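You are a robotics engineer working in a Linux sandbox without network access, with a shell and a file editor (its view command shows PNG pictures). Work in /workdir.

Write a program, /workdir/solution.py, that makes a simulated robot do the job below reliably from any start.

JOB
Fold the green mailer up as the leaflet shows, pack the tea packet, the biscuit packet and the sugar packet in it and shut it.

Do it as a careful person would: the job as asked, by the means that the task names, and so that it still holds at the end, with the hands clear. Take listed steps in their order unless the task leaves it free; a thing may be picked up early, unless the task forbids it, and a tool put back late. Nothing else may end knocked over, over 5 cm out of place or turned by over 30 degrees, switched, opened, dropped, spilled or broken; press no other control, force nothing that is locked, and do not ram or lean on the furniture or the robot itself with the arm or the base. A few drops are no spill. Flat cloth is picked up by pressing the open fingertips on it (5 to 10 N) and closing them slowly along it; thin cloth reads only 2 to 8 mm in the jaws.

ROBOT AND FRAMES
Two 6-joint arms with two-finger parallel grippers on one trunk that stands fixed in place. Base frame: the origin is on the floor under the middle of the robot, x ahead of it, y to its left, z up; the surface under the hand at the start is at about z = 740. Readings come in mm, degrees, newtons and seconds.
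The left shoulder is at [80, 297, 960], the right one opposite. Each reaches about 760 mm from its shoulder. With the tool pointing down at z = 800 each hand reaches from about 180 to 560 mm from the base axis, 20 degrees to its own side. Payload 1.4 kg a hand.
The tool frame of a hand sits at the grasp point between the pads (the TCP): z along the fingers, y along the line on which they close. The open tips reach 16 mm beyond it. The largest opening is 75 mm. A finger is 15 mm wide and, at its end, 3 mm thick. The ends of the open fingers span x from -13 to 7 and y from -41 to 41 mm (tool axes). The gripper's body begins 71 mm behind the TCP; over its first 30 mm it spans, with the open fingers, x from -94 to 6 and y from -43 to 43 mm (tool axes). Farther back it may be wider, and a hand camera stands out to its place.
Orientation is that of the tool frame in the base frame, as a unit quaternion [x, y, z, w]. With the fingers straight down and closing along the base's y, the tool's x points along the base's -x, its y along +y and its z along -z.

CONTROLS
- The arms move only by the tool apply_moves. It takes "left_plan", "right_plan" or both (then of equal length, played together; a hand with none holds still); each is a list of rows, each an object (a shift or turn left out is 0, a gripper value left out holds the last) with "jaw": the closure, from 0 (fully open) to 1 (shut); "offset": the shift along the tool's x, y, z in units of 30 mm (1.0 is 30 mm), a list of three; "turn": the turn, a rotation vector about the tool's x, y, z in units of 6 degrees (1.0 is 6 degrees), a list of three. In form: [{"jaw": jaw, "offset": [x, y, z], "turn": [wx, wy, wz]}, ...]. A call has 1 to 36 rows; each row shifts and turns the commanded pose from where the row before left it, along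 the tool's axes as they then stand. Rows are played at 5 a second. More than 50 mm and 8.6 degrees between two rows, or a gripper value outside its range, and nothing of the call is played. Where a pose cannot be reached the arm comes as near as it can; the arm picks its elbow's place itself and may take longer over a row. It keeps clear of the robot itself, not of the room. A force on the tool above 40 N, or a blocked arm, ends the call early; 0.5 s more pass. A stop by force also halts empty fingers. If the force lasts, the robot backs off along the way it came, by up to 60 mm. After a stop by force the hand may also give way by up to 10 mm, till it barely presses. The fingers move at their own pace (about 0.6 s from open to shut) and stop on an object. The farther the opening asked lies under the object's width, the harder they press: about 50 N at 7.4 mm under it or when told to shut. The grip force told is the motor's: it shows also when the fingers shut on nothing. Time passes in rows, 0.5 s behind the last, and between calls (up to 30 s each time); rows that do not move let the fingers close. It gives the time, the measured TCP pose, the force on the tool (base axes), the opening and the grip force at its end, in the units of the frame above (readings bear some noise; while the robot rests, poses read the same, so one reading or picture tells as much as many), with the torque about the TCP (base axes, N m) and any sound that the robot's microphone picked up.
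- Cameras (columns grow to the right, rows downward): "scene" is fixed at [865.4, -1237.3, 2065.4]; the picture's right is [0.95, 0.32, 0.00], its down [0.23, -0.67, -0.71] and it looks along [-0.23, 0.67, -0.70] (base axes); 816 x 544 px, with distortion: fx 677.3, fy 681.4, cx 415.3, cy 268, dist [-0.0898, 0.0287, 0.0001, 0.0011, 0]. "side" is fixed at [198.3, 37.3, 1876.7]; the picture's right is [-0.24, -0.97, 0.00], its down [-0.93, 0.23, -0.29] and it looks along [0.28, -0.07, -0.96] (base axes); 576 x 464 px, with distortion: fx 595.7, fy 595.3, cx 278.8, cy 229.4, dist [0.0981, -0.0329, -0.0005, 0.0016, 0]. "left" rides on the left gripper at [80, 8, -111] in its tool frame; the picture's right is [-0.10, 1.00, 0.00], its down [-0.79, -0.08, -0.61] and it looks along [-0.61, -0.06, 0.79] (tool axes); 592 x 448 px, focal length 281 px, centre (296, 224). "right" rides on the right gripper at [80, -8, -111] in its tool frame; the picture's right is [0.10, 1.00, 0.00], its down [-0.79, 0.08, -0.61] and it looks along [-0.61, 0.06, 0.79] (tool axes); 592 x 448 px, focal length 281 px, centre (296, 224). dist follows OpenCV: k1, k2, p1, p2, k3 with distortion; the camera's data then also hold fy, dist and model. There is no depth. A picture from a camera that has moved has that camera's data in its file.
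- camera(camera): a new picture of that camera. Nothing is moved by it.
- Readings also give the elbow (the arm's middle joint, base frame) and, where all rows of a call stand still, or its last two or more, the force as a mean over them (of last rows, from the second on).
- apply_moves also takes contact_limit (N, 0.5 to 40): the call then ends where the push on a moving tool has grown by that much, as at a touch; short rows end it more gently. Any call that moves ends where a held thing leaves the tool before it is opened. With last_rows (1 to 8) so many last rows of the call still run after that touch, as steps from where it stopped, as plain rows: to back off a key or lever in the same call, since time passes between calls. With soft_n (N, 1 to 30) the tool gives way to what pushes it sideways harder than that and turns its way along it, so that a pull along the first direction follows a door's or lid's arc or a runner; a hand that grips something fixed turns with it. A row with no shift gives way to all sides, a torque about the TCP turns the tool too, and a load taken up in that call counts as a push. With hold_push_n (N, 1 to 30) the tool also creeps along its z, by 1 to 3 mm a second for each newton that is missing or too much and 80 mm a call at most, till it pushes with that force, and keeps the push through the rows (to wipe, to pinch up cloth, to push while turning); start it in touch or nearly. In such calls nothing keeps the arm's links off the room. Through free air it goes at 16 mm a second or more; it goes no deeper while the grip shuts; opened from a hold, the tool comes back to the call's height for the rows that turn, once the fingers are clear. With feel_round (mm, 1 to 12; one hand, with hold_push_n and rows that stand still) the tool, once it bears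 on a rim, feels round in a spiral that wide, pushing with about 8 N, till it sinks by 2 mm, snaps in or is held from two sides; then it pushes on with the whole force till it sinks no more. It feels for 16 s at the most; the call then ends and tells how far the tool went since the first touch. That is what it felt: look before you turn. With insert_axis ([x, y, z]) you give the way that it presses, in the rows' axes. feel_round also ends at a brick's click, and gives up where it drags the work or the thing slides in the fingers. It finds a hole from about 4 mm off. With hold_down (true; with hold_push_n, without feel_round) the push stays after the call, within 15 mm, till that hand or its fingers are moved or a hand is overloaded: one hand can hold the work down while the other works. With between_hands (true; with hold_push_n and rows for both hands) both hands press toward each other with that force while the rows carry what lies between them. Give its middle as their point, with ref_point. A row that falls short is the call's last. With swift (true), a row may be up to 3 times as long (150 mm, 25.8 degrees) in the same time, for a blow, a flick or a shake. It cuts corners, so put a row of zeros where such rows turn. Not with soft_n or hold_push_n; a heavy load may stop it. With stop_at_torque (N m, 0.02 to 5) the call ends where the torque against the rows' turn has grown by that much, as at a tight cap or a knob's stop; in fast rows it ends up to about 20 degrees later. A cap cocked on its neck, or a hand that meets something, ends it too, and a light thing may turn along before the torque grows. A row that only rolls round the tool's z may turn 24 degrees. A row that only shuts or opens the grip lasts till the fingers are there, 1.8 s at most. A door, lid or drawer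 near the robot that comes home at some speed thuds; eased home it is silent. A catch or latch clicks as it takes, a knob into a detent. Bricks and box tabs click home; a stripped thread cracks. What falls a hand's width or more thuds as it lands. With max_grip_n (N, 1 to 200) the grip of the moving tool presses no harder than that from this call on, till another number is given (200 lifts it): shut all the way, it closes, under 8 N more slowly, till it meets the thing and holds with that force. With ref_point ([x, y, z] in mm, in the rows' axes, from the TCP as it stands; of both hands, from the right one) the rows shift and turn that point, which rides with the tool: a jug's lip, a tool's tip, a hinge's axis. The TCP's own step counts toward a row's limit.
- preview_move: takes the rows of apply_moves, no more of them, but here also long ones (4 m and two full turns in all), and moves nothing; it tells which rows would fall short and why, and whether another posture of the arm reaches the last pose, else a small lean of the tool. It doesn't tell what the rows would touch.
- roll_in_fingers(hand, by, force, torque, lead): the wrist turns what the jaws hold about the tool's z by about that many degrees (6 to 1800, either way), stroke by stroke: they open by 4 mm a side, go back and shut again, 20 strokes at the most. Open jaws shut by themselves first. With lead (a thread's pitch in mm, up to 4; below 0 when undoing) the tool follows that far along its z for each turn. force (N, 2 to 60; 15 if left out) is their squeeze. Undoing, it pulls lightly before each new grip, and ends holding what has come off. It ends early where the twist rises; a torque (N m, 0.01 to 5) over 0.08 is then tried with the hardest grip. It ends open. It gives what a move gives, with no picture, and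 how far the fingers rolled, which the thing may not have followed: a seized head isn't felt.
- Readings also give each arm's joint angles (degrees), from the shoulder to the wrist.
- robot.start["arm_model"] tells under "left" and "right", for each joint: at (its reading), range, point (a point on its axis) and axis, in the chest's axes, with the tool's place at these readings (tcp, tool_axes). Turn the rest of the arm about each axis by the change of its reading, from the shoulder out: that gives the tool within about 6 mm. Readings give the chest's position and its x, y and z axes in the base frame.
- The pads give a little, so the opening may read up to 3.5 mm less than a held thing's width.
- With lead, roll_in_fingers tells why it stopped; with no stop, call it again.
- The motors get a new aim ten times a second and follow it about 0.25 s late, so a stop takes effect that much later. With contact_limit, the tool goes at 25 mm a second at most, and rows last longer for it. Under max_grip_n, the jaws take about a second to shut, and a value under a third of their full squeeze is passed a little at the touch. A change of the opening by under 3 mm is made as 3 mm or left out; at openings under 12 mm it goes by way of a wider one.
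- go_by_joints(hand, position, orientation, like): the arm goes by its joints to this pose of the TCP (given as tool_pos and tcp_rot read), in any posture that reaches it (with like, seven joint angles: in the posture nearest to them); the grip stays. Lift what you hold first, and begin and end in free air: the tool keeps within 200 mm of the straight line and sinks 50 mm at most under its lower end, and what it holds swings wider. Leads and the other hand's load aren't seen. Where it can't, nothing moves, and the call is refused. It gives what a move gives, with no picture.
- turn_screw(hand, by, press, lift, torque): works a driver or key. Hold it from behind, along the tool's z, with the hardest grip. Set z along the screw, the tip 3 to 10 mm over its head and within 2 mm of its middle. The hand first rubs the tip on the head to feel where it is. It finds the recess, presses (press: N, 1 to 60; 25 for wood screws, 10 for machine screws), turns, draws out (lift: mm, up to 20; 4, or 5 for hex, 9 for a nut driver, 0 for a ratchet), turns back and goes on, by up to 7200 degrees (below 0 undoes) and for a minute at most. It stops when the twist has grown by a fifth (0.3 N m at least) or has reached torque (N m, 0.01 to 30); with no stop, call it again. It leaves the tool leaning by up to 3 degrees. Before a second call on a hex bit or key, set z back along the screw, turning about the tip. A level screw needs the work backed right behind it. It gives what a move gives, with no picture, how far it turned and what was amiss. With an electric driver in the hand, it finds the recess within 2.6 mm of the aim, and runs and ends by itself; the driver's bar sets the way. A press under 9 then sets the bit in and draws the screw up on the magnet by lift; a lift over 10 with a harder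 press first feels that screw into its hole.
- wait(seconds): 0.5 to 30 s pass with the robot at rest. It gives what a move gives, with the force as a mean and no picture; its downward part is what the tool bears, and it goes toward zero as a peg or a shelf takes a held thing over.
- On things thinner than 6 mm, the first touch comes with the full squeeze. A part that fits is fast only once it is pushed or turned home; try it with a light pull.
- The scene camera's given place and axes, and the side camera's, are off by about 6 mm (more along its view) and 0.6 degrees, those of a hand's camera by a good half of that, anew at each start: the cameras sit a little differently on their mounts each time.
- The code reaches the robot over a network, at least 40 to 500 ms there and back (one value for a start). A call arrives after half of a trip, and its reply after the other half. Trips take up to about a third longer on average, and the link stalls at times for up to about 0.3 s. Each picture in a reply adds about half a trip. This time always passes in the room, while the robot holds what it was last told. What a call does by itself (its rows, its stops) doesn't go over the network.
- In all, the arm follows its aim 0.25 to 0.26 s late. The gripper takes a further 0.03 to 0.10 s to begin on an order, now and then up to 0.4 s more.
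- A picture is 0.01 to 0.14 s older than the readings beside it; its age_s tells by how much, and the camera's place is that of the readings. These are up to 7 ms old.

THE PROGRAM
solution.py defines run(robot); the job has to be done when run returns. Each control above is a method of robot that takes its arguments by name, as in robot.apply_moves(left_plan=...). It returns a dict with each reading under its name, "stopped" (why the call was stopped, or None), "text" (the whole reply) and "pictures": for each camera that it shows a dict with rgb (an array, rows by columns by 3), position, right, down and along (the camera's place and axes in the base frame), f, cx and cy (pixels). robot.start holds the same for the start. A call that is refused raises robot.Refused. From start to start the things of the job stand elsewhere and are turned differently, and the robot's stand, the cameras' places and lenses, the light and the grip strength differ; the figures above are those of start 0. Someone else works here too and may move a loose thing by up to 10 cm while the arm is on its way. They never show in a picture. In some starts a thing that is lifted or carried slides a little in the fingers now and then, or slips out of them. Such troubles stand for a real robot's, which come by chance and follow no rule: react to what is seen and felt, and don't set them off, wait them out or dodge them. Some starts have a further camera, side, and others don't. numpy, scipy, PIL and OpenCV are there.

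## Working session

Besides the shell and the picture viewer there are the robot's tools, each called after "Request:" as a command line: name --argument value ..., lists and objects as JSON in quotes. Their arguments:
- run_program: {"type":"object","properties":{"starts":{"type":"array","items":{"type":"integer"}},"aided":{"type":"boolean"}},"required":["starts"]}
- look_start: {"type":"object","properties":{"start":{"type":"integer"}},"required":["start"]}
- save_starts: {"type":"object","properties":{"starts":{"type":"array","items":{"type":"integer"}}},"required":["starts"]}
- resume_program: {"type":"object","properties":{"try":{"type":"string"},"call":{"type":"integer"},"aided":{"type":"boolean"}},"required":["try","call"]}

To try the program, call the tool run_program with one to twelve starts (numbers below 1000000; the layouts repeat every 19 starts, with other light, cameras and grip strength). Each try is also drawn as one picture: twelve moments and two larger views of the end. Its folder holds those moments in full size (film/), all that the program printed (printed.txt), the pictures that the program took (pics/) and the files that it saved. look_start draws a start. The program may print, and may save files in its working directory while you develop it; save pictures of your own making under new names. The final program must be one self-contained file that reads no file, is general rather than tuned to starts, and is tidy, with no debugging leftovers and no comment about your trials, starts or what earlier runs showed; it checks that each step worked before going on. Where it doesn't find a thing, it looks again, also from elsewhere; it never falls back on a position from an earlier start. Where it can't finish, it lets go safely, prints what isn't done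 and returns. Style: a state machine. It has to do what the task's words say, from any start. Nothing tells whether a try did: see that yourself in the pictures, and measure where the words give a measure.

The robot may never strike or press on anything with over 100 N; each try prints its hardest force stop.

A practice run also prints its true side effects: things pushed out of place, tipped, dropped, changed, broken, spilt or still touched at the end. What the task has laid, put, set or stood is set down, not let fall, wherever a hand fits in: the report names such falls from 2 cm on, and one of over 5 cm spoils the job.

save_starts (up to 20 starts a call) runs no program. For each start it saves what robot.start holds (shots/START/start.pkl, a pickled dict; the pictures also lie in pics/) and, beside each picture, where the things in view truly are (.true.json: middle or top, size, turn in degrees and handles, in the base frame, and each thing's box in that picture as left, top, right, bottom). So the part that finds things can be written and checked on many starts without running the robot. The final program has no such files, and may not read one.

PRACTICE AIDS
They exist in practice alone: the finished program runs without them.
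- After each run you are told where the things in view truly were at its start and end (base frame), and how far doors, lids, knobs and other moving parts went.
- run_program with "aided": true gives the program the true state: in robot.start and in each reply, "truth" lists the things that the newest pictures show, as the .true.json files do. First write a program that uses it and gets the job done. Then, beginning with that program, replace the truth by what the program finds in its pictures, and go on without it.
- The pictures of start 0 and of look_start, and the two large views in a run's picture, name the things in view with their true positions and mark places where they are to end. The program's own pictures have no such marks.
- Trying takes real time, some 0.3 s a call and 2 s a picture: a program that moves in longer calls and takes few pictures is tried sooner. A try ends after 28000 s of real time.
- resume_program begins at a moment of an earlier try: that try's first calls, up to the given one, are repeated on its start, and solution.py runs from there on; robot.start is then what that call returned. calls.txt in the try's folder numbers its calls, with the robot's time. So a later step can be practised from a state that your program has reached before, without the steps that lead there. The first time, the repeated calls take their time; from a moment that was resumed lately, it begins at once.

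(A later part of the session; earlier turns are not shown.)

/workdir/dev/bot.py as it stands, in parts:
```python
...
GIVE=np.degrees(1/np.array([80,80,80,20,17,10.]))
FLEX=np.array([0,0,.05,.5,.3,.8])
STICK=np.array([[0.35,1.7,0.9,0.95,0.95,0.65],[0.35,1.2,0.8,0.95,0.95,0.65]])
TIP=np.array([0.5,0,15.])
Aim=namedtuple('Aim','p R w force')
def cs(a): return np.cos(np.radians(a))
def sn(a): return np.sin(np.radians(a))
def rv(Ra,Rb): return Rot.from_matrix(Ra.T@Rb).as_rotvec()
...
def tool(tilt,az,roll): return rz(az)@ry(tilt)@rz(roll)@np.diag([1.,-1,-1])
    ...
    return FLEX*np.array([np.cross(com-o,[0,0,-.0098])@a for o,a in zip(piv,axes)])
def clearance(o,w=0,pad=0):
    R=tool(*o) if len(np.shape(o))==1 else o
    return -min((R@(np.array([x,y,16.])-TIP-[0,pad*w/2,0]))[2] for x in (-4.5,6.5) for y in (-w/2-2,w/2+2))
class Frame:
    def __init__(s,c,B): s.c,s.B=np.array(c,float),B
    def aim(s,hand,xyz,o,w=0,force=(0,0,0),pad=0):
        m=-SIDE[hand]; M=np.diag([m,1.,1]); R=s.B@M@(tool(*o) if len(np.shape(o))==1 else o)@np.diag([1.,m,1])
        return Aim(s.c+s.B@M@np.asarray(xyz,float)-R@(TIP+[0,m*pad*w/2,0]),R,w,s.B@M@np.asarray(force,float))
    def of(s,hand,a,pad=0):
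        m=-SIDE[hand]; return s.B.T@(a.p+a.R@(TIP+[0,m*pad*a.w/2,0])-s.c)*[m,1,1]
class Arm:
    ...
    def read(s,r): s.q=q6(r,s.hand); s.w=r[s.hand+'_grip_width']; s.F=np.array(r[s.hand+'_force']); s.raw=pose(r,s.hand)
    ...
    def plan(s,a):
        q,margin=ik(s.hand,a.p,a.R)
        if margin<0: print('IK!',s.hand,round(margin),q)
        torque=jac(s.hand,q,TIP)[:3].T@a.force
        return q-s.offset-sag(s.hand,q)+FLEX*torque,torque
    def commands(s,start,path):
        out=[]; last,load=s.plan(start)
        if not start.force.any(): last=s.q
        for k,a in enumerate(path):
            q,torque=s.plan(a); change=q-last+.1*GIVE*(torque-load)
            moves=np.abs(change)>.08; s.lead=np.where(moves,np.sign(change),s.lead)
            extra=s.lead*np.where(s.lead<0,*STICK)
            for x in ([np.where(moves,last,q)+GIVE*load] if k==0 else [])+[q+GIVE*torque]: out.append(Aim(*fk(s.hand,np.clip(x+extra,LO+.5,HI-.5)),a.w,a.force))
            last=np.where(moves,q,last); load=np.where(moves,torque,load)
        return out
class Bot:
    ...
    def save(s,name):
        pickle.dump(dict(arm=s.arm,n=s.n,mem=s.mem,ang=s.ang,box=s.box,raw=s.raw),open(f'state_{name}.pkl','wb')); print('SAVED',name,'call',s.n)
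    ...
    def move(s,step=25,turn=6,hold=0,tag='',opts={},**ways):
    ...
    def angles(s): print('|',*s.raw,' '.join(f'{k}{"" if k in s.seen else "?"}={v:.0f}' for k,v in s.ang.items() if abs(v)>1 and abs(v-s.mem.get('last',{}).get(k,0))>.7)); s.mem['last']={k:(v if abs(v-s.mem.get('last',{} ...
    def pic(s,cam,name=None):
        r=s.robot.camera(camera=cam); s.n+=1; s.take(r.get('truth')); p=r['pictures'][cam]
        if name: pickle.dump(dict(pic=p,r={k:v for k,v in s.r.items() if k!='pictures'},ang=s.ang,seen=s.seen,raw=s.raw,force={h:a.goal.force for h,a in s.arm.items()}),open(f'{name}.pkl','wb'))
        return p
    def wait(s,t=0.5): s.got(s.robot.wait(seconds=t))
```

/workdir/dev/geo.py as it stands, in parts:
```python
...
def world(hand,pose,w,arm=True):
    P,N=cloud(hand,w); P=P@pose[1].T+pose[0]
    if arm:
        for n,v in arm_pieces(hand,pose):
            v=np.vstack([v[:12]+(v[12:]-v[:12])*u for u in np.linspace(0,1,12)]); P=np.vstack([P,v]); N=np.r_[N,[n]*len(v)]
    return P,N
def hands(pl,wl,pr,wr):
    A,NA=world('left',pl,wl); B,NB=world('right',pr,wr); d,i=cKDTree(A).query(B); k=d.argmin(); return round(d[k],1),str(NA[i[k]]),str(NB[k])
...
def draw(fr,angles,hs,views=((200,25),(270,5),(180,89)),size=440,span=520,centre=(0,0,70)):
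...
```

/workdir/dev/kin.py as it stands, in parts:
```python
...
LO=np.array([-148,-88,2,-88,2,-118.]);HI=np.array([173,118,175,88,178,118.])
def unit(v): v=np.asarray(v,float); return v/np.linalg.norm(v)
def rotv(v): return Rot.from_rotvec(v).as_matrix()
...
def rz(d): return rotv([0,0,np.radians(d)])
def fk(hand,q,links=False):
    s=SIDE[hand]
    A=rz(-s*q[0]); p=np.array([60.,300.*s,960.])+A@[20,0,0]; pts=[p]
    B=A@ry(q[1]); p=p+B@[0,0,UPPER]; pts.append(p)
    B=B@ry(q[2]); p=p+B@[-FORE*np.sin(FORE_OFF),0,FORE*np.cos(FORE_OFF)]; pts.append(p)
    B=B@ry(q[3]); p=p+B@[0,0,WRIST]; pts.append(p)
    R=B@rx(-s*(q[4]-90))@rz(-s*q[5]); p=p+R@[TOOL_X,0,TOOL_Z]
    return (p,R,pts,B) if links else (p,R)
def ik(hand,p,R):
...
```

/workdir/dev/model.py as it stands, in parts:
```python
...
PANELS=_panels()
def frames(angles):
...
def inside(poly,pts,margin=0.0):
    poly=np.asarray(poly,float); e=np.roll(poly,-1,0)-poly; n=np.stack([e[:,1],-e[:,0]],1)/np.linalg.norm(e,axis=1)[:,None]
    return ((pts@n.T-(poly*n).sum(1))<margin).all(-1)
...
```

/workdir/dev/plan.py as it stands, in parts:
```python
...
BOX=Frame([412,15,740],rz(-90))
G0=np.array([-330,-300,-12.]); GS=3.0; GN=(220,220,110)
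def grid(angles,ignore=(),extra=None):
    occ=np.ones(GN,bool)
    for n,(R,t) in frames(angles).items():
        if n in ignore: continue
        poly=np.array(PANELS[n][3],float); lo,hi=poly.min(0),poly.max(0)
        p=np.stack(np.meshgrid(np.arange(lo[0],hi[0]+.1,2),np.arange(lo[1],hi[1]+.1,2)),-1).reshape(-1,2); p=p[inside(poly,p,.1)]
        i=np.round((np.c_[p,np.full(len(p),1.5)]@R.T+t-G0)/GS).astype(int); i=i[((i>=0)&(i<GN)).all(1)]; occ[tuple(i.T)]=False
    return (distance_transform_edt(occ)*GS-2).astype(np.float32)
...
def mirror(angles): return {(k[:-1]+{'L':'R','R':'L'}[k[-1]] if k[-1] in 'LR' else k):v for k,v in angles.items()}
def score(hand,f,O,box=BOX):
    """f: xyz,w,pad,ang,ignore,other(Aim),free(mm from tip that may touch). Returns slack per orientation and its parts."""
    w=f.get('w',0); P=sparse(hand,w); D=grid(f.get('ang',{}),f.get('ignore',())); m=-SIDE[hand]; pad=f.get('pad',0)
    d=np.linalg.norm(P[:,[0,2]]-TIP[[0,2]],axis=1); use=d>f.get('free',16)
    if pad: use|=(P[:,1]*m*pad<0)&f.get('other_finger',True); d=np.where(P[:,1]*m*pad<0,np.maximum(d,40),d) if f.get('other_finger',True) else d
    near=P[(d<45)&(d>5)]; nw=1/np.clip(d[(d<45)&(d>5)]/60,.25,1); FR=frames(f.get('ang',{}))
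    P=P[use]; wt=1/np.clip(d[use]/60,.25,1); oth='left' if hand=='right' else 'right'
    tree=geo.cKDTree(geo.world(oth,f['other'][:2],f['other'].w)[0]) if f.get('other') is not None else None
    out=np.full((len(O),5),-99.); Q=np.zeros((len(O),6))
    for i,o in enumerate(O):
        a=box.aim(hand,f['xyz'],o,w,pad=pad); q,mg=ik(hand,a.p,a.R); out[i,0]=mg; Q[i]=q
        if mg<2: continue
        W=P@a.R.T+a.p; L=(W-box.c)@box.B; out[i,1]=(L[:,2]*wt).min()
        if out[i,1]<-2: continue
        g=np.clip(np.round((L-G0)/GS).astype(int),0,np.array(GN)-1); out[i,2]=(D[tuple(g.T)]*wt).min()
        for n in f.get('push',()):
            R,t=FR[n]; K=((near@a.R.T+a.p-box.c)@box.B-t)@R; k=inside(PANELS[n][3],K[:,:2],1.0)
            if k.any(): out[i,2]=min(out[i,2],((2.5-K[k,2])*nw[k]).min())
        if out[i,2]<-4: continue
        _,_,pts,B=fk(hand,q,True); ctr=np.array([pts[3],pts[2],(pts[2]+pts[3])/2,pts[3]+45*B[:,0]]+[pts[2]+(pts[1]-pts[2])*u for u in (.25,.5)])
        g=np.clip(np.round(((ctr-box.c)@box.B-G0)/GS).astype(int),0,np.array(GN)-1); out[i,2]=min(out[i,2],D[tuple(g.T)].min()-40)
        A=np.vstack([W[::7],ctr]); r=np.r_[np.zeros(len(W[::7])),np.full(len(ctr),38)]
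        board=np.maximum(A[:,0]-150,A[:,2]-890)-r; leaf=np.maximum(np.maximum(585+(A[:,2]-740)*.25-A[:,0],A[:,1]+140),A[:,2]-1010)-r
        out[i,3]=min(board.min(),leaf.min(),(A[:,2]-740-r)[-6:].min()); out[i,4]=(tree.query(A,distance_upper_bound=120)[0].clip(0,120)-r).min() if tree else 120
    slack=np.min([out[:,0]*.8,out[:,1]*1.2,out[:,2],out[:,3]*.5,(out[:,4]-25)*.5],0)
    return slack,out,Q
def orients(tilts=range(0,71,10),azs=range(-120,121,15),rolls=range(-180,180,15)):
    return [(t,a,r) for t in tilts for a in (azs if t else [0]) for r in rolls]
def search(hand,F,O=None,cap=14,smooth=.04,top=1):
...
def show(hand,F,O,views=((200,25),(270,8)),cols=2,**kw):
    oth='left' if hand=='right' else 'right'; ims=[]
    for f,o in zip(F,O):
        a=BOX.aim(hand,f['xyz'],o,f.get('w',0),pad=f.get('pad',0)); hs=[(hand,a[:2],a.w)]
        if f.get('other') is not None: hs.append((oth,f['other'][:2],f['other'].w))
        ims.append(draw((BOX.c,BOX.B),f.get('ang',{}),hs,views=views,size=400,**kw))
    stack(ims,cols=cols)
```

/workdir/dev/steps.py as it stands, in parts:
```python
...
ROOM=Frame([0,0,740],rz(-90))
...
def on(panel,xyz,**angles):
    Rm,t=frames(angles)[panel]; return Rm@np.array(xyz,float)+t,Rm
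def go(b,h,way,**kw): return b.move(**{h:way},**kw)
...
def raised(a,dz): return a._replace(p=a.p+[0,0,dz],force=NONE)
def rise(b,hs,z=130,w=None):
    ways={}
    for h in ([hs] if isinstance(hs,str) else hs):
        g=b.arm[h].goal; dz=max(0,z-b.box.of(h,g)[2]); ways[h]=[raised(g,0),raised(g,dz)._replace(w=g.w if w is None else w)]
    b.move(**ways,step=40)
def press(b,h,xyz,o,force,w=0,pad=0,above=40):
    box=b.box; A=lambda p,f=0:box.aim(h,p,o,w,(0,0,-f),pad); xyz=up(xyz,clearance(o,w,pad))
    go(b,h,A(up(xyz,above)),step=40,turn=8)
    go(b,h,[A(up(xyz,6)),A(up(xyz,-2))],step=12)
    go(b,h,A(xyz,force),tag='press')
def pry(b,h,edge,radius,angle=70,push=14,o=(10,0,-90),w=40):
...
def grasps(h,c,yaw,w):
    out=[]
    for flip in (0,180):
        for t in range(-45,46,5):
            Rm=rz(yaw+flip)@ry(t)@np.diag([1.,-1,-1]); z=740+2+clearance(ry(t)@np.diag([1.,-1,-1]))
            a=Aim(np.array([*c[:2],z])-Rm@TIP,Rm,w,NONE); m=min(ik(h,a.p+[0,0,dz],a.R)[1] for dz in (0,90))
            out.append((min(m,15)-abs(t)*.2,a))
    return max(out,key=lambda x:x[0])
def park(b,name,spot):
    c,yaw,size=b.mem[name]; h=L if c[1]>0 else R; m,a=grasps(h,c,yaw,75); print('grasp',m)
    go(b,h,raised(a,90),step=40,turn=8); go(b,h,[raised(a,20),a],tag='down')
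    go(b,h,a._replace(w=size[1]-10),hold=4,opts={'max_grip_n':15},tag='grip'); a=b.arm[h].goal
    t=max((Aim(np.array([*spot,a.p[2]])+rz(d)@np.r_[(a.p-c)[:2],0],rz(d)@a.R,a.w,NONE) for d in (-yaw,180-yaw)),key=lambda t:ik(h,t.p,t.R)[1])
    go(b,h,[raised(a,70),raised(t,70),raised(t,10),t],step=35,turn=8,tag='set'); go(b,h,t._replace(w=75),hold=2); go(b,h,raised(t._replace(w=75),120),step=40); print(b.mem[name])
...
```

```bash
cd /workdir; python3 - <<'EOF'
s=open('dev/bot.py').read()
s=s.replace("STICK=np.array([[0.35,1.7,0.9,0.95,0.95,0.65],[0.35,1.2,0.8,0.95,0.95,0.65]])","STICK=np.array([[0.35,1.4,0.95,0.95,0.95,0.65],[0.35,1.15,0.7,0.95,0.95,0.65]])\nSLOW=np.array([0,0,0,.6,.1,.3])")
old=s[s.index("            for x in ([np.where(moves,last,q)"):s.index("            last=np.where(moves,q,last); load")]
s=s.replace(old,"""            rows=[np.where(moves,last,q)+GIVE*load]*(k==0)+[q+GIVE*torque+SLOW*(q-last)]+[q+GIVE*torque]*(k==len(path)-1)
            out+=[Aim(*fk(s.hand,np.clip(x+extra,LO+.5,HI-.5)),a.w,a.force) for x in rows]
""")
open('dev/bot.py','w').write(s)
s=open('dev/plan.py').read()
s=s.replace("def score(hand,f,O,box=BOX):","def score(hand,f,O):").replace("    w=f.get('w',0); P=sparse","    box=BOX; w=f.get('w',0); P=sparse").replace("G0=np.array","def place(x,y,yaw): BOX.c=np.array([x,y,740.]); BOX.B=rz(yaw)\nG0=np.array")
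open('dev/plan.py','w').write(s)
EOF
cat > tmp/t.py <<'EOF'
import sys; sys.path.insert(0,'/workdir/dev')
from plan import *
from steps import on
for yaw in (-60,-45):
  place(425,50,yaw); print('YAW',yaw)
  hold=BOX.aim('left',(10,6,3),(25,0,-90))
  for w,pad in ((0,0),(60,-1)):
    F=[dict(xyz=(135,-118,3),ang={'fearR':25},ignore=('fearR',),w=w,pad=pad,other=hold),dict(xyz=(72,-120,3),ang={'fearR':25,'front':10},ignore=('fearR','front'),w=w,pad=pad,other=hold)]
    for th in (30,60,90,115,140):
        F.append(dict(xyz=on('front',(65,-118,-2),front=th)[0],ang={'front':th,'fearR':18},ignore=('front',),push=('front',),w=w,pad=pad,other=hold))
    O=orients(range(30,76,5),range(-90,1,10),range(-150,-29,15))
    S=np.array([score('right',f,O)[0] for f in F])
    for sub in (slice(0,7),slice(2,7),slice(0,3)):
      m=S[sub].min(0)
      for k in np.argsort(-m)[:2]: print(w,sub,O[k],S[:,k].round(0))
EOF
time python3 tmp/t.py
```

```text
YAW -60
0 slice(0, 7, None) (55, -90, -90) [ 9.  5. -2.  9. 10.  3. -2.]
0 slice(0, 7, None) (30, -80, -120) [ 16.   7. -62.  -3.   3.   6.   5.]
0 slice(2, 7, None) (60, -90, -90) [-119. -119.    1.    9.   11.    6.    0.]
0 slice(2, 7, None) (55, -90, -90) [ 9.  5. -2.  9. 10.  3. -2.]
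0 slice(0, 3, None) (55, -90, -90) [ 9.  5. -2.  9. 10.  3. -2.]
0 slice(0, 3, None) (50, -50, -45) [  9.   9. -62. -62. -62.   2.   9.]
60 slice(0, 7, None) (45, -30, -30) [ 28.  28. -62. -62. -62.   2.  10.]
60 slice(0, 7, None) (45, -20, -75) [ 28.  28. -62. -62. -62. -62.   1.]
60 slice(2, 7, None) (50, -50, -30) [ 15.  15. -62. -62. -62.   3.   7.]
60 slice(2, 7, None) (50, -40, -60) [ 28.  28. -62. -62. -62.   0.   2.]
60 slice(0, 3, None) (45, -40, -30) [ 28.  28. -62. -62. -62.   2.   9.]
60 slice(0, 3, None) (75, -10, -75) [ -2.  -2. -62. -62. -62. -62. -62.]
YAW -45
0 slice(0, 7, None) (60, -90, -90) [ 2.  2.  1.  9. 11.  6.  0.]
0 slice(0, 7, None) (55, -90, -90) [11. 11. -2.  9. 10.  3. -2.]
0 slice(2, 7, None) (65, -90, -90) [ -99. -119.    4.    9.   11.    9.    4.]
0 slice(2, 7, None) (70, -80, -90) [ -99. -119.    3.    6.    8.   10.    8.]
0 slice(0, 3, None) (60, -90, -90) [ 2.  2.  1.  9. 11.  6.  0.]
0 slice(0, 3, None) (55, -90, -90) [11. 11. -2.  9. 10.  3. -2.]
60 slice(0, 7, None) (75, -60, -90) [-1. -1.  2.  6.  6.  4.  4.]
60 slice(0, 7, None) (75, -70, -75) [-2. -2. -4. 11.  8.  7.  9.]
60 slice(2, 7, None) (75, -60, -90) [-1. -1.  2.  6.  6.  4.  4.]
60 slice(2, 7, None) (50, -80, -135) [-99. -99.   1.   8.   7.   6.   5.]
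60 slice(0, 3, None) (75, -60, -90) [-1. -1.  2.  6.  6.  4.  4.]
60 slice(0, 3, None) (75, -70, -75) [-2. -2. -4. 11.  8.  7.  9.]
real	0m21.154s
user	0m19.071s
sys	0m2.187s
```

```bash
cd /workdir; python3 - <<'EOF'
s=open('dev/bot.py').read()
old=s[s.index("def clearance("):s.index("class Frame:")]
s=s.replace(old,'''def clearance(o,w=0,pad=0,toward=(0,0,-1)):
    R=tool(*o) if len(np.shape(o))==1 else o
    ys=(0,2*pad) if pad and w>5 else (-w/2-2,w/2+2)
    return max(R@[x-TIP[0],y,16-TIP[2]]@toward for x in (-4.5,6.5) for y in ys)
''')
open('dev/bot.py','w').write(s)
s=open('dev/plan.py').read()
s=s.replace("a=box.aim(hand,f['xyz'],o,w,pad=pad); q,mg","a=aim(hand,f,o); q,mg").replace("a=BOX.aim(hand,f['xyz'],o,f.get('w',0),pad=f.get('pad',0)); hs","a=aim(hand,f,o); hs")
s=s.replace("def score(","""def aim(hand,f,o):
    w=f.get('w',0); pad=f.get('pad',0); p=np.array(f['xyz'],float)
    if 'n' in f: p=p-np.array(f['n'])*clearance(o,w,pad,f['n'])
    return BOX.aim(hand,p,o,w,pad=pad)
def pushing(panel,xy,ang,side=0,**kw):
    R,t=frames(ang)[panel]; key=panel
    return dict(xyz=R@[*xy,3*side]+t,n=R[:,2]*(1-2*side),ang=ang,ignore=(panel,)+kw.pop('ignore',()),push=(panel,),sign=1-2*side,**kw)
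def score(""")
s=s.replace("ignore=(),extra=None):","ignore=(),hand='right'):\n    if hand=='left': angles=mirror(angles); ignore=mirror({k:0 for k in ignore})")
s=s.replace("D=grid(f.get('ang',{}),f.get('ignore',()))","D=grid(f.get('ang',{}),f.get('ignore',()),hand)")
s=s.replace("K=((near@a.R.T+a.p-box.c)@box.B-t)@R; k=inside(PANELS[n][3],K[:,:2],1.0)","K=((near@a.R.T+a.p-box.c)@box.B*[m,1,1]-t)@R; k=inside(PANELS[n][3],K[:,:2],1.0)")
s=s.replace("((2.5-K[k,2])*nw[k]).min())","((1.5+f.get('sign',1)*(1.5-K[k,2])-1.0)*nw[k]).min())")
s=s.replace("near=P[(d<45)&(d>5)]; nw=1/np.clip(d[(d<45)&(d>5)]/60,.25,1)","near=P[(d<90)&(d>12)]; nw=1/np.clip(d[(d<90)&(d>12)]/60,.25,1)")
s=s.replace("ims.append(draw((BOX.c,BOX.B),f.get('ang',{}),hs","ims.append(draw((BOX.c,BOX.B),mirror(f.get('ang',{})) if hand=='left' else f.get('ang',{}),hs")
s+='''
def fixed(hand,F,O,top=3,rows=None):
    S=np.array([score(hand,f,O)[0] for f in F]); m=(S if rows is None else S[rows]).min(0)+.02*S.clip(-5,25).mean(0)
    for k in np.argsort(-m)[:top]: print(O[k],S[:,k].round(0))
    return O[int(np.argmax(m))]
'''
open('dev/plan.py','w').write(s)
EOF
cat > tmp/t.py <<'EOF'
import sys; sys.path.insert(0,'/workdir/dev')
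from plan import *
for yaw in (-90,-75,-60,-45):
  place(425,50,yaw); print('YAW',yaw)
  hold=BOX.aim('left',(10,6,3),(25,0,-90))
  for w,pad in ((0,0),(60,-1)):
    F=[dict(xyz=(135,-118,0),n=(0,0,-1),ang={'fearR':25},ignore=('fearR',),w=w,pad=pad,other=hold),dict(xyz=(72,-120,0),n=(0,0,-1),ang={'fearR':25,'front':10},ignore=('fearR','front'),w=w,pad=pad,other=hold)]
    for th in (45,70,90,115,140):
        F.append(pushing('front',(62,-118),{'front':th,'fearR':18},w=w,pad=pad,other=hold))
    O=orients(range(45,76,5),range(-100,-19,10),range(-120,-59,15))
    print(w); o=fixed('right',F,O,2)
EOF
time python3 tmp/t.py
```

```text
YAW -90
0
(55, -80, -75) [-16. -16.  -8.   1.  11.  15.  16.]
(50, -80, -60) [ -9.  -9. -62.   5.  17.  26.  23.]
60
(60, -80, -60) [-12. -12.  -4.   5.  14.   4.  -0.]
(60, -80, -75) [-14. -13.  -5.   5.  14.   9.   6.]
YAW -75
0
(50, -70, -105) [ 0. -0.  0.  9. 11. 11. 12.]
(50, -90, -75) [-2. -3. -3. 13. 18.  7.  2.]
60
(60, -70, -75) [ 2. -1. -0.  8. 14.  9.  4.]
(60, -60, -90) [ 7.  5. -4.  4. 11. 13.  9.]
YAW -60
0
(45, -80, -105) [11. 11.  5. 16. 17.  9.  2.]
(55, -80, -90) [10.  9.  2. 16. 21. 13.  8.]
60
(60, -80, -75) [14.  9.  5. 16. 17.  9.  6.]
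(60, -80, -90) [13.  7. 13. 18. 20. 11.  5.]
YAW -45
0
(60, -90, -75) [ 6.  6.  5. 19. 24. 14. 10.]
(45, -80, -105) [11. 11.  5. 16. 17.  9.  2.]
60
(65, -70, -90) [11. 11.  9. 14. 20. 16. 12.]
(65, -80, -90) [11. 11. 16. 21. 23. 13.  7.]
real	0m22.196s
user	0m19.919s
sys	0m2.460s
```

```bash
cd /workdir; cat > tmp/t.py <<'EOF'
import sys; sys.path.insert(0,'/workdir/dev')
from plan import *
for x,y,yaw in ((425,40,-55),(400,20,-55)):
  place(x,y,yaw); print('YAW',x,y,yaw)
  base={'front':82,'fearL':18}
  print('hold1'); F=[dict(xyz=(30,15,3),n=(0,0,-1),ang={'front':82,'fearR':18,'back':th},ignore=('base',)) for th in (0,90)]
  o1=fixed('right',F,orients(range(0,51,10),range(-90,31,15),range(-120,61,15)),3)
  print('hold2'); F=[dict(xyz=(150,20,3),n=(0,0,-1),ang={'front':82,'fearR':18,'back':th,'lid':5},ignore=('base','outerR','topR','innerR')) for th in (60,110,140)]
  o2=fixed('right',F,orients(range(0,51,10),range(-90,31,15),range(-120,61,15)),3)
  h1=BOX.aim('right',(30,15,5),o1); h2=BOX.aim('right',(150,20,5),o2)
  F=[dict(xyz=(150,190,0),n=(0,0,-1),ang={**base,'back':15},ignore=('wingR',),other=h1),dict(xyz=(68,175,8),ang={**base,'back':10,'wingR':45},ignore=('wingR','lid'),other=h1)]
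  for th in (30,60,90,115,140):
        F.append(pushing('lid',(62,170 if th<100 else 155),{**base,'back':th,'lid':5,'wingR':35 if th<50 else 15},other=h1 if th<100 else h2))
  O=orients(range(40,76,5),range(-10,81,10),range(-135,-29,15))
  o=fixed('left',F,O,3); search('left',F,O)
EOF
time python3 tmp/t.py
```

```text
YAW 425 40 -55
hold1
(20, -45, 45) [17. 17.]
(40, -90, 0) [15. 15.]
(30, -30, 30) [14. 14.]
hold2
(50, -75, -90) [14. 14.  7.]
(40, -75, -60) [11. 11.  7.]
(40, -30, -45) [7. 7. 7.]
(50, 20, -60) [ 24.  15. -62. -62.   8.  25.  27.]
(45, 10, -90) [ 28.  16. -62. -62.   7.  22.  28.]
(45, 20, -75) [ 28.   8. -62. -62.  10.  27.  28.]
[150 190   0] (50, 10, -90) slack 19 joint,table,card,room,other [39. 16. 82. 72. 82.] best 28
[ 68 175   8] (50, 10, -90) slack 16 joint,table,card,room,other [42. 22. 16. 70. 82.] best 28
[ 62. 154.  59.] (55, 30, -105) slack -62 joint,table,card,room,other [ 33.  43. -19. -99. -99.] best -62
[ 62. 113.  99.] (60, 40, -120) slack 12 joint,table,card,room,other [ 19.  61.  12. 129.  82.] best 13
[ 62.  57. 112.] (60, 40, -120) slack 10 joint,table,card,room,other [ 28.  78.  32. 146.  46.] best 11
[62. 18. 88.] (60, 40, -120) slack 22 joint,table,card,room,other [ 28.  56.  35. 124.  82.] best 28
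[ 62. -15.  63.] (60, 40, -120) slack 23 joint,table,card,room,other [28. 30. 27. 94. 82.] best 28

YAW 400 20 -55
hold1
(20, -45, 45) [17. 17.]
(40, -90, 0) [15. 15.]
(30, -30, 30) [14. 14.]
hold2
(50, -60, -90) [16. 16. 16.]
(50, -60, -75) [16. 16. 16.]
(40, -60, -75) [15. 15. 15.]
(50, 20, -60) [ 24.  15. -62. -62.   8.  25.  27.]
(45, 10, -90) [ 28.  16. -62. -62.   7.  22.  28.]
(45, 20, -75) [ 28.   8. -62. -62.  10.  27.  28.]
[150 190   0] (50, 10, -90) slack 19 joint,table,card,room,other [39. 16. 82. 71. 82.] best 28
[ 68 175   8] (50, 10, -90) slack 16 joint,table,card,room,other [43. 22. 16. 68. 82.] best 28
[ 62. 154.  59.] (55, 30, -105) slack -62 joint,table,card,room,other [ 33.  43. -19. -99. -99.] best -62
[ 62. 113.  99.] (65, 40, -105) slack 12 joint,table,card,room,other [ 24.  67.  12. 124.  82.] best 15
[ 62.  57. 112.] (65, 40, -105) slack 11 joint,table,card,room,other [ 23.  84.  29. 141.  46.] best 11
[62. 18. 88.] (65, 40, -105) slack 19 joint,table,card,room,other [ 23.  62.  32. 114.  82.] best 28
[ 62. -15.  63.] (65, 40, -105) slack 19 joint,table,card,room,other [24. 37. 28. 83. 82.] best 28

real	0m18.544s
user	0m16.665s
sys	0m2.137s
```

```bash
cd /workdir; python3 - <<'EOF'
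s=open('dev/steps.py').read()
old=s[s.index("def park("):]
new='''def lean(h,a,margin=14):
    t=a.p+a.R@TIP; axis=np.cross(unit([t[0]-60,t[1]-300*SIDE[h],0]),[0,0,1])
    for d in range(0,46,3):
        Rm=rotv(axis*np.radians(d))@a.R
        if ik(h,t-Rm@TIP,Rm)[1]>margin: break
    return a._replace(p=t-Rm@TIP,R=Rm)
def shut(b,h,w,force=200):
    go(b,h,b.arm[h].goal._replace(w=w),opts={'max_grip_n':force})
    for _ in range(4):
        w0=b.arm[h].w; b.wait(.5)
        if abs(b.arm[h].w-w0)<.5: break
    return b.arm[h].w
def park(b,name,spot):
    c,yaw,size=b.mem[name]; h=L if c[1]>0 else R; m,a=grasps(h,c,yaw,min(75,size[1]+24)); print('grasp',m)
    go(b,h,raised(a,90),step=40,turn=8); go(b,h,[raised(a,20),a],tag='down',hold=1)
    print(shut(b,h,size[1]-10,15)); a=b.arm[h].goal
    t=max((Aim(np.array([*spot,a.p[2]])+rz(d)@np.r_[(a.p-c)[:2],0],rz(d)@a.R,a.w,NONE) for d in (-yaw,180-yaw)),key=lambda t:ik(h,t.p,t.R)[1])
    go(b,h,[raised(a,70),raised(t,70),raised(t,10),t],step=35,turn=8,tag='set'); shut(b,h,75); go(b,h,raised(t._replace(w=75),120),step=40); print(b.mem[name])
def heading(box): return np.degrees(np.arctan2(box.B[1,0],box.B[0,0]))
def drag(b,centre,yaw,force=9):
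    c0,B0=b.box.c,b.box.B; turn=np.clip((yaw-heading(b.box)+180)%360-180,-60,60)
    m0=c0+B0@[0,40,0]; m1=np.array([*centre,740.])+rz(yaw)@[0,40,0]
    def A(h,u,z,f=0):
        fr=Frame(m0+(m1-m0)*u,rz(-90)); d=turn*(u-.5); m=-SIDE[h]
        return fr.aim(h,(105*cs(d),105*m*sn(d),z+2),(30,-50,-45),0,(0,0,-f))
    b.move(**{h:A(h,0,60) for h in H},step=40,turn=8)
    b.move(**{h:[A(h,0,10),A(h,0,1)] for h in H},step=12)
    def way(h):
        out=[A(h,0,3,force)]
        for u in np.linspace(0,1,9)[1:]:
            a=A(h,u,3,force); v=a.p-A(h,u-.05,3).p; out.append(a._replace(force=a.force+.35*force*v/max(np.linalg.norm(v),.5)))
        return out
    b.move(**{h:way(h) for h in H},step=12,tag='drag',hold=1); rise(b,H,60); b.angles()
def against(b,h,panel,xy,ang,o,force,w=0,pad=0,gap=0,side=0,box=None):
    p,Rm=on(panel,(*xy,3*side),**ang); n=Rm[:,2]*(1-2*side)
    return (box or b.box).aim(h,p-n*(clearance(o,w,pad,n)+gap),o,w,n*force,pad)
def mixo(a,c,u): u=np.clip(u,0,1); return tuple(np.array(a,float)*(1-u)+np.array(c,float)*u)
def front(b):
    b.move(left=b.box.aim(L,(40,-95,60),(30,0,-90)),right=b.box.aim(R,(154,-92,60),(10,0,-90),40),step=40,turn=8)
    press(b,L,(40,-92,3),(30,0,-90),22)
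    pry(b,R,(144,-92),54)
    rise(b,L,40); press(b,L,(10,6,3),(25,0,-90),22); b.save('f1')
    o=(62,-75,-90); w=60; box=b.box; z=clearance(o,w,-1); A=lambda p,f=NONE:box.aim(R,p,o,w,f,-1)
    go(b,R,[A((135,-150,60)),A((138,-145,z+8))],step=35,turn=8)
    go(b,R,A((138,-140,z),(0,0,-1.5)),tag='low',hold=1)
    go(b,R,A((125,-114,z),(0,1,-1.5)),step=8,tag='under'); b.pic(R,'under')
    for x in (105,85,62): go(b,R,A((x,-116,z+1),(-2,0,0)),step=8,tag='in')
    for ths in ((10,20,30),(45,60),(75,90),(105,120),(130,140,144)):
        go(b,R,[against(b,R,'front',(62,-118),{'front':t},o,min(6,t/3),w,-1,box=box) for t in ths],step=10,tag='sweep')
    b.pic('scene','s140'); b.wait(15); b.angles()
    go(b,R,[against(b,R,'front',(62,-118),{'front':t},o,f,w,-1,box=box) for t,f in ((130,2),(110,0),(90,0),(70,0))],step=15,tag='back')
    go(b,R,A((70,-130,110)),tag='off'); rise(b,L,120); b.save('f2')
'''
s=s.replace(old,new)
open('dev/steps.py','w').write(s)
EOF
cat > solution.py <<'EOF'
import sys; sys.path.insert(0,'/workdir/dev')
from steps import *
def run(robot):
    b=Bot(robot); b.pic('side'); b.pic(L)
    park(b,'sugar',(420,-430)); park(b,'biscuit',(480,440))
    for _ in range(3):
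        drag(b,(410,30),-55)
        if abs(heading(b.box)+55)<3 and np.linalg.norm(b.box.c[:2]-[410,30])<8: break
    b.save('a')
    front(b)
EOF
cat > dev/out.sh <<'EOF'
#!/bin/bash
cut -c1-${W:-230} $(ls -d /workdir/runs/* | tail -1)/printed.txt | head -${1:-60}
EOF
chmod +x dev/out.sh
```

```text
(no output)
```

Request:
run_program --starts '[12]' --aided true

```text
start 12: the program ran to its end; ended at 130 s after 64 calls; force stops 0; side effects: none; picture: runs/026_start12/film.png
truly, at the start (base frame, mm): green mailer middle [408.0, 50.0, 741.0], turned -90.0 degrees; tea packet middle [303.0, 476.0, 748.0], turned 45.0 degrees; green mailer inside top [412.0, 50.0, 743.0], turned -90.0 degrees; biscuit packet middle [433.0, 354.0, 748.0], turned -27.0 degrees; sugar packet middle [297.0, -202.0, 748.0], turned -116.0 degrees; green mailer right front ear middle [314.0, -67.0, 741.0], turned to -0.0 degrees (shut 90.0, open 0.0); green mailer front wall middle [313.0, 49.0, 741.0], turned to -0.0 degrees (shut 90.0, open 0.0); green mailer right outer wall middle [408.0, -80.0, 741.0], turned to -0.0 degrees (shut 90.0, open 0.0); green mailer left inner wall middle [407.0, 259.0, 741.0], turned to 0.0 degrees (shut 90.0, open 0.0); green mailer right wall top middle [408.0, -120.0, 741.0], turned to 0.0 degrees (shut 90.0, open 0.0); green mailer left wall top middle [407.0, 220.0, 741.0], turned to 0.0 degrees (shut 90.0, open 0.0); green mailer left front ear middle [313.0, 166.0, 741.0], turned to -0.0 degrees (shut 90.0, open 0.0); green mailer right inner wall middle [408.0, -159.0, 741.0], turned to 0.0 degrees (shut 90.0, open 0.0); green mailer left outer wall middle [407.0, 180.0, 741.0], turned to -0.0 degrees (shut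 90.0, open 0.0); green mailer right back ear middle [502.0, -66.0, 741.0], turned to 0.0 degrees (shut 90.0, open 0.0); green mailer back wall middle [503.0, 50.0, 741.0], turned to -0.0 degrees (shut 90.0, open 0.0)
truly, at the end (base frame, mm): green mailer middle [400.0, 54.0, 741.0], turned -66.0 degrees; tea packet middle [303.0, 476.0, 748.0], turned 45.0 degrees; green mailer inside top [404.0, 56.0, 743.0], turned -66.0 degrees; biscuit packet middle [481.0, 438.0, 748.0], turned 1.0 degrees; sugar packet middle [424.0, -427.0, 748.0], turned 180.0 degrees; green mailer right front ear middle [362.0, -91.0, 744.0], turned to 4.9 degrees (shut 90.0, open 0.0); green mailer front wall middle [313.0, 15.0, 742.0], turned to 0.0 degrees (shut 90.0, open 0.0); green mailer right outer wall middle [454.0, -65.0, 742.0], turned to 0.0 degrees (shut 90.0, open 0.0); green mailer right wall top middle [470.0, -101.0, 742.0], turned to 0.1 degrees (shut 90.0, open 0.0); green mailer right inner wall middle [486.0, -137.0, 742.0], turned to 0.0 degrees (shut 90.0, open 0.0); green mailer left front ear middle [267.0, 122.0, 742.0], turned to 0.1 degrees (shut 90.0, open 0.0); green mailer back wall middle [488.0, 93.0, 742.0], turned to 0.0 degrees (shut 90.0, open 0.0); green mailer right back ear middle [534.0, -14.0, 742.0], turned to 0.1 degrees (shut 90.0, open 0.0); green mailer left outer wall middle [347.0, 173.0, 742.0], turned to 0.0 degrees (shut 90.0, open 0.0); green mailer left back ear middle [439.0, 199.0, 742.0], turned to 0.2 degrees (shut 90.0, open 0.0); green mailer lid middle [573.0, 131.0, 742.0], turned to -0.0 degrees (shut 90.0, open 0.0)
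truly, parts that move: green mailer right front ear turns from 90 (shut) to 0 (open) degrees: -0 at the start, -0 to 22 on the way, 4.9 at the end; green mailer front wall turns from 90 (shut) to 0 (open) degrees: -0 at the start, -0 to -0 on the way, 0 at the end; green mailer right outer wall turns from 90 (shut) to 0 (open) degrees: -0 at the start, -0 to -0 on the way, 0 at the end; green mailer left inner wall turns from 90 (shut) to 0 (open) degrees: 0 at the start, 0 to 0 on the way, -0 at the end; green mailer right wall top turns from 90 (shut) to 0 (open) degrees: 0 at the start, 0 to 0.1 on the way, 0.1 at the end; green mailer left wall top turns from 90 (shut) to 0 (open) degrees: 0 at the start, 0 to 0 on the way, -0 at the end; green mailer left front ear turns from 90 (shut) to 0 (open) degrees: -0 at the start, -0 to 0.1 on the way, 0.1 at the end; green mailer right inner wall turns from 90 (shut) to 0 (open) degrees: 0 at the start, 0 to 0 on the way, 0 at the end
00.0, 54.0, 741.0] -66.0 0 
IK! right -10 [ 13.7  52.5 165.9 -97.9  67.8  77.5]
IK! right -8 [ 15.   51.6 164.7 -96.1  68.9  78.2]
IK! right -6 [ 16.2  50.7 163.6 -94.3  70.   78.8]
IK! right -5 [ 17.3  50.  162.4 -92.6  71.   79.4]
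IK! right -3 [ 18.4  49.3 161.1 -90.8  71.9  80. ]
50 under r at[126.3 -91.1  69.4] e[ 5.   9.3 40.7] F[ 0.1 -0.6 -3.2] w60 | [400.0, 54.0, 741.0] -66.0 0 
IK! right -3 [ 18.4  49.3 161.1 -90.8  71.9  80. ]
IK! right -4 [ 20.2  49.5 161.4 -91.6  73.5  80.9]
IK! right -4 [ 22.   49.6 161.6 -92.2  75.   81.8]
IK! right -5 [ 23.8  49.7 161.8 -92.7  76.6  82.7]
52 in r at[ 100.6 -104.9   59.9] e[-0.7 -2.5 30.2] F[1.3 0.2 1.9] w60 | [400.0, 54.0, 741.0] -66.0 0 
IK! right -5 [ 23.8  49.7 161.8 -92.7  76.6  82.7]
IK! right -5 [ 25.6  49.8 161.8 -92.9  78.2  83.6]
IK! right -5 [ 27.5  49.8 161.8 -93.1  79.8  84.5]
IK! right -5 [ 29.3  49.8 161.7 -93.2  81.4  85.4]
53 in r at[  80.3 -101.7   58.3] e[-1.1  0.7 28.6] F[1.4 0.  3.3] w60 | [400.0, 54.0, 741.0] -66.0 0 
IK! right -5 [ 29.3  49.8 161.7 -93.2  81.4  85.4]
IK! right -5 [ 31.4  49.8 161.5 -93.1  83.3  86.4]
IK! right -5 [ 33.4  49.7 161.3 -92.9  85.1  87.4]
IK! right -5 [ 35.4  49.6 161.  -92.5  86.9  88.3]
54 in r at[ 56.2 -99.3  62.1] e[-2.2  3.1 32.4] F[ 1.2 -0.7 -1.4] w60 | [400.0, 54.0, 741.0] -66.0 0 
IK! right -5 [ 35.4  49.6 161.  -92.5  86.9  88.3]
IK! right -3 [ 35.5  47.  162.  -90.9  86.9  88.4]
  ! right hand out of reach, approached as far as the arm can: row 1 (row 1: the arm would meet the robot's body; short by 4.0 mm and 1.0 degrees)
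55 sweep r at[  58.1 -101.4   58.3] e[-0.2 -3.8  2.7] F[-0.1  1.  -2.1] w60 | [400.0, 54.0, 741.0] -66.0 0 
56 sweep r at[ 56.7 -80.6  85.8] e[-1.7 -3.   8.3] F[ 0.   0.  -4.3] w60 | [400.0, 54.0, 741.0] -66.0 0 
57 sweep r at[ 59.2 -58.5  81.9] e[ 0.8 -9.5 -5.1] F[-0.9 -0.7 -2.8] w60 | [400.0, 54.0, 741.0] -66.0 0 
58 sweep r at[ 66.5 -43.2  49.1] e[  8.1 -24.1 -31.8] F[-0.1 -1.7  2.3] w60 | [400.0, 54.0, 741.0] -66.0 0 
59 sweep r at[ 68.3 -34.2  27.9] e[  9.9 -34.2 -38. ] F[ 0.9 -4.2  7.4] w60 | [400.0, 54.0, 741.0] -66.0 0 
| [400.0, 54.0, 741.0] -66.0 0 
62 back r at[  62.2 -101.6   51.9] e[  3.9 -32.9 -30.4] F[1.1 0.3 2. ] w60 | [400.0, 54.0, 741.0] -66.0 0 
  ! right hand out of reach, approached as far as the arm can: row 1 (row 1: the arm would meet the robot's body; short by 33.0 mm and 6.0 degrees)
63 off r at[  63.1 -104.6   50.1] e[ -3.2  11.8 -86.4] F[1.1 2.  3.3] w60 | [400.0, 54.0, 741.0] -66.0 0 
SAVED f2 call 64
```

```bash
cd /workdir; dev/out.sh 22
```

```text
grasp 15.0
4 down r at[ 249.3 -110.9    0.4] e[-2.7  0.1 -2.6] F[-0.7  0.7  0.6] w63 | [408.0, 50.0, 741.0] -90.0 0 
37.5
8 set r at[482.4  12.5   2.1] e[ 2.4  0.5 -0.9] F[0.2 0.5 1.4] w38 | [408.0, 50.0, 741.0] -90.0 0 
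(array([ 424., -427.,  748.]), 180.0, [72.0, 38.0, 16.0])
grasp 15.0
13 down l at[304.9  28.2   2.5] e[ 0.9  3.2 -0.5] F[-1.5 -0.6  1. ] w72 | [408.0, 50.0, 741.0] -90.0 0 
47.8
17 set l at[393.4  73.7   3.3] e[3.4 1.7 0.3] F[0.4 0.9 4.6] w48 | [408.0, 50.0, 741.0] -90.0 0 
(array([481., 438., 748.]), 1.0, [88.0, 48.0, 16.0])
23 drag l at[96.2 66.4  7.6] e[-2.2 12.6  2.6] F[-0.8  5.3  5.2] w0 23 drag r at[103.3  10.7   1.2] e[ -5.9 -12.   -3.8] F[-0.5 -7.1 10.3] w0 | [406.0, 41.0, 741.0] -64.0 0 
| [405.0, 41.0, 742.0] -64.0 0 
27 drag l at[86.8 93.9  7.6] e[-4.5 13.1  2.6] F[-0.8  5.7  5.4] w0 27 drag r at[ 92.5 -13.7   1.8] e[ -8.7 -10.9  -3.2] F[-2.2 -6.  11. ] w0 | [406.0, 39.0, 741.0] -62.0 0 
| [407.0, 38.0, 742.0] -62.0 0 
31 drag l at[83.  95.8  7.8] e[-7.  11.2  2.8] F[-2.   5.2  6. ] w0 31 drag r at[ 94.5 -14.4   2.1] e[-5.  -8.6 -2.9] F[-2.  -7.3 10.4] w0 | [406.0, 38.0, 741.0] -61.0 0 
| [407.0, 38.0, 742.0] -61.0 0 
SAVED a call 32
  ! left hand out of reach, approached as far as the arm can: row 3 (row 3: the arm would meet the robot's body; short by 19.0 mm and 3.0 degrees)
36 press l at[ 36.3 -90.3   7.4] e[-5.1  2.1  2.5] F[ 1.7 -0.1 10. ] w0 | [408.0, 37.0, 741.0] -61.0 0 
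42 pry r at[119.1 -97.8  23.9] e[  5.8 -13.7 -27.2] F[ 4.1  1.1 -2.7] w40 | [401.0, 53.0, 742.0] -66.0 0 fearR=22
43 off r at[156.9 -82.2  76.9] e[ 3.7 -2.  -0.6] F[-0.9 -0.9 -1.3] w40 43 off l at[  4.6 -89.8   7.7] e[-9.7  5.5  2.9] F[-2.7  1.6  6.8] w0 | [400.0, 54.0, 741.0] -66.0 0 fearR=5
47 press l at[0.5 7.3 6.3] e[-9.5  1.3  1.5] F[0.1 2.5 7.7] w0 | [400.0, 54.0, 741.0] -66.0 0 
```

```bash
cd /workdir; cat > solution.py <<'EOF'
import sys; sys.path.insert(0,'/workdir/dev')
from steps import *
import geo
def rows(a,c):
    return [{'offset':(a.R.T@(c.p-a.p)/30).tolist(),'turn':(np.degrees(rv(a.R,c.R))/6).tolist()}]
def run(robot):
    b=Bot(robot)
    def free(h,way):
        pl=[];a=b.arm[h].sent
        for c in way: pl+=rows(a,c); a=c
        t=robot.preview_move(**{h+'_plan':pl})['text']; return t
    def probe(h,f,lo,hi,key):
        t=free(h,[f(lo)])
        if key in t: print('  bad at start',t[:200]); return
        t=free(h,[f(lo),f(hi)])
        if key not in t: print('  never',t[:200]); return
        a,c=lo,hi
        for _ in range(7):
            m=(a+c)/2
            if key in free(h,[f(lo),f(m)]): c=m
            else: a=m
        return f(a)
    print(free(L,[ROOM.aim(L,(200,200,20),(30,0,-90))]))
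    for h,X,z,o in ((L,200,20,(0,0,-90)),(L,100,-20,(30,0,-90)),(L,100,60,(0,0,-90)),(L,100,-60,(0,0,-90)),(R,100,20,(55,-45,-90)),(R,100,20,(45,-70,-90)),(R,100,-10,(50,-50,-90)),(L,200,0,(0,0,0))):
        a=probe(h,lambda x:ROOM.aim(h,(X,x,z),o),450,170,'body')
        if a:
            P,N=geo.world(h,a[:2],75); k=P[:,2]<900; i=np.argmin(np.maximum(P[:,0]-150,P[:,2]-890)); print(h,X,z,o,a.p+a.R@TIP,N[i],P[i],ik(h,a.p,a.R)[1])
    for ol,orr in (((0,0,-90),(0,0,-90)),((0,0,0),(0,0,0)),((25,0,0),(10,0,-90)),((25,0,-90),(10,-90,0)),((10,0,-90),(45,-40,-90))):
        b.move(right=ROOM.aim(R,(200,400,150),orr,20),left=ROOM.aim(L,(250,400,150),ol,20),step=45,turn=8); go(b,R,ROOM.aim(R,(60,400,150),orr,20),step=45)
        a=probe(L,lambda x:ROOM.aim(L,(x,400,150),ol,20),240,-100,'other')
        if a: print(ol,orr,ROOM.of(L,a),geo.hands(a[:2],20,b.arm[R].sent[:2],20),geo.hands(a[:2],75,b.arm[R].sent[:2],75),geo.hands(a[:2],20,b.arm[R].raw,20))
    a=b.arm[L]; go(b,L,ROOM.aim(L,(200,400,150),(0,0,-90)),step=45,turn=8); go(b,R,ROOM.aim(R,(250,400,150),(0,0,-90)),step=45,turn=8)
    g=a.goal; go(b,L,[ROOM.aim(L,(200,400,40),(0,0,-90)),ROOM.aim(L,(200,200,40),(0,0,-90))],hold=2,tag='into'); print(b.r['text'][-500:]); print(a.raw[0],a.sent.p)
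    go(b,L,ROOM.aim(L,(200,300,40),(0,0,-90)),hold=2,tag='out'); print(a.raw[0],a.sent.p)
EOF
```

```text
(no output)
```

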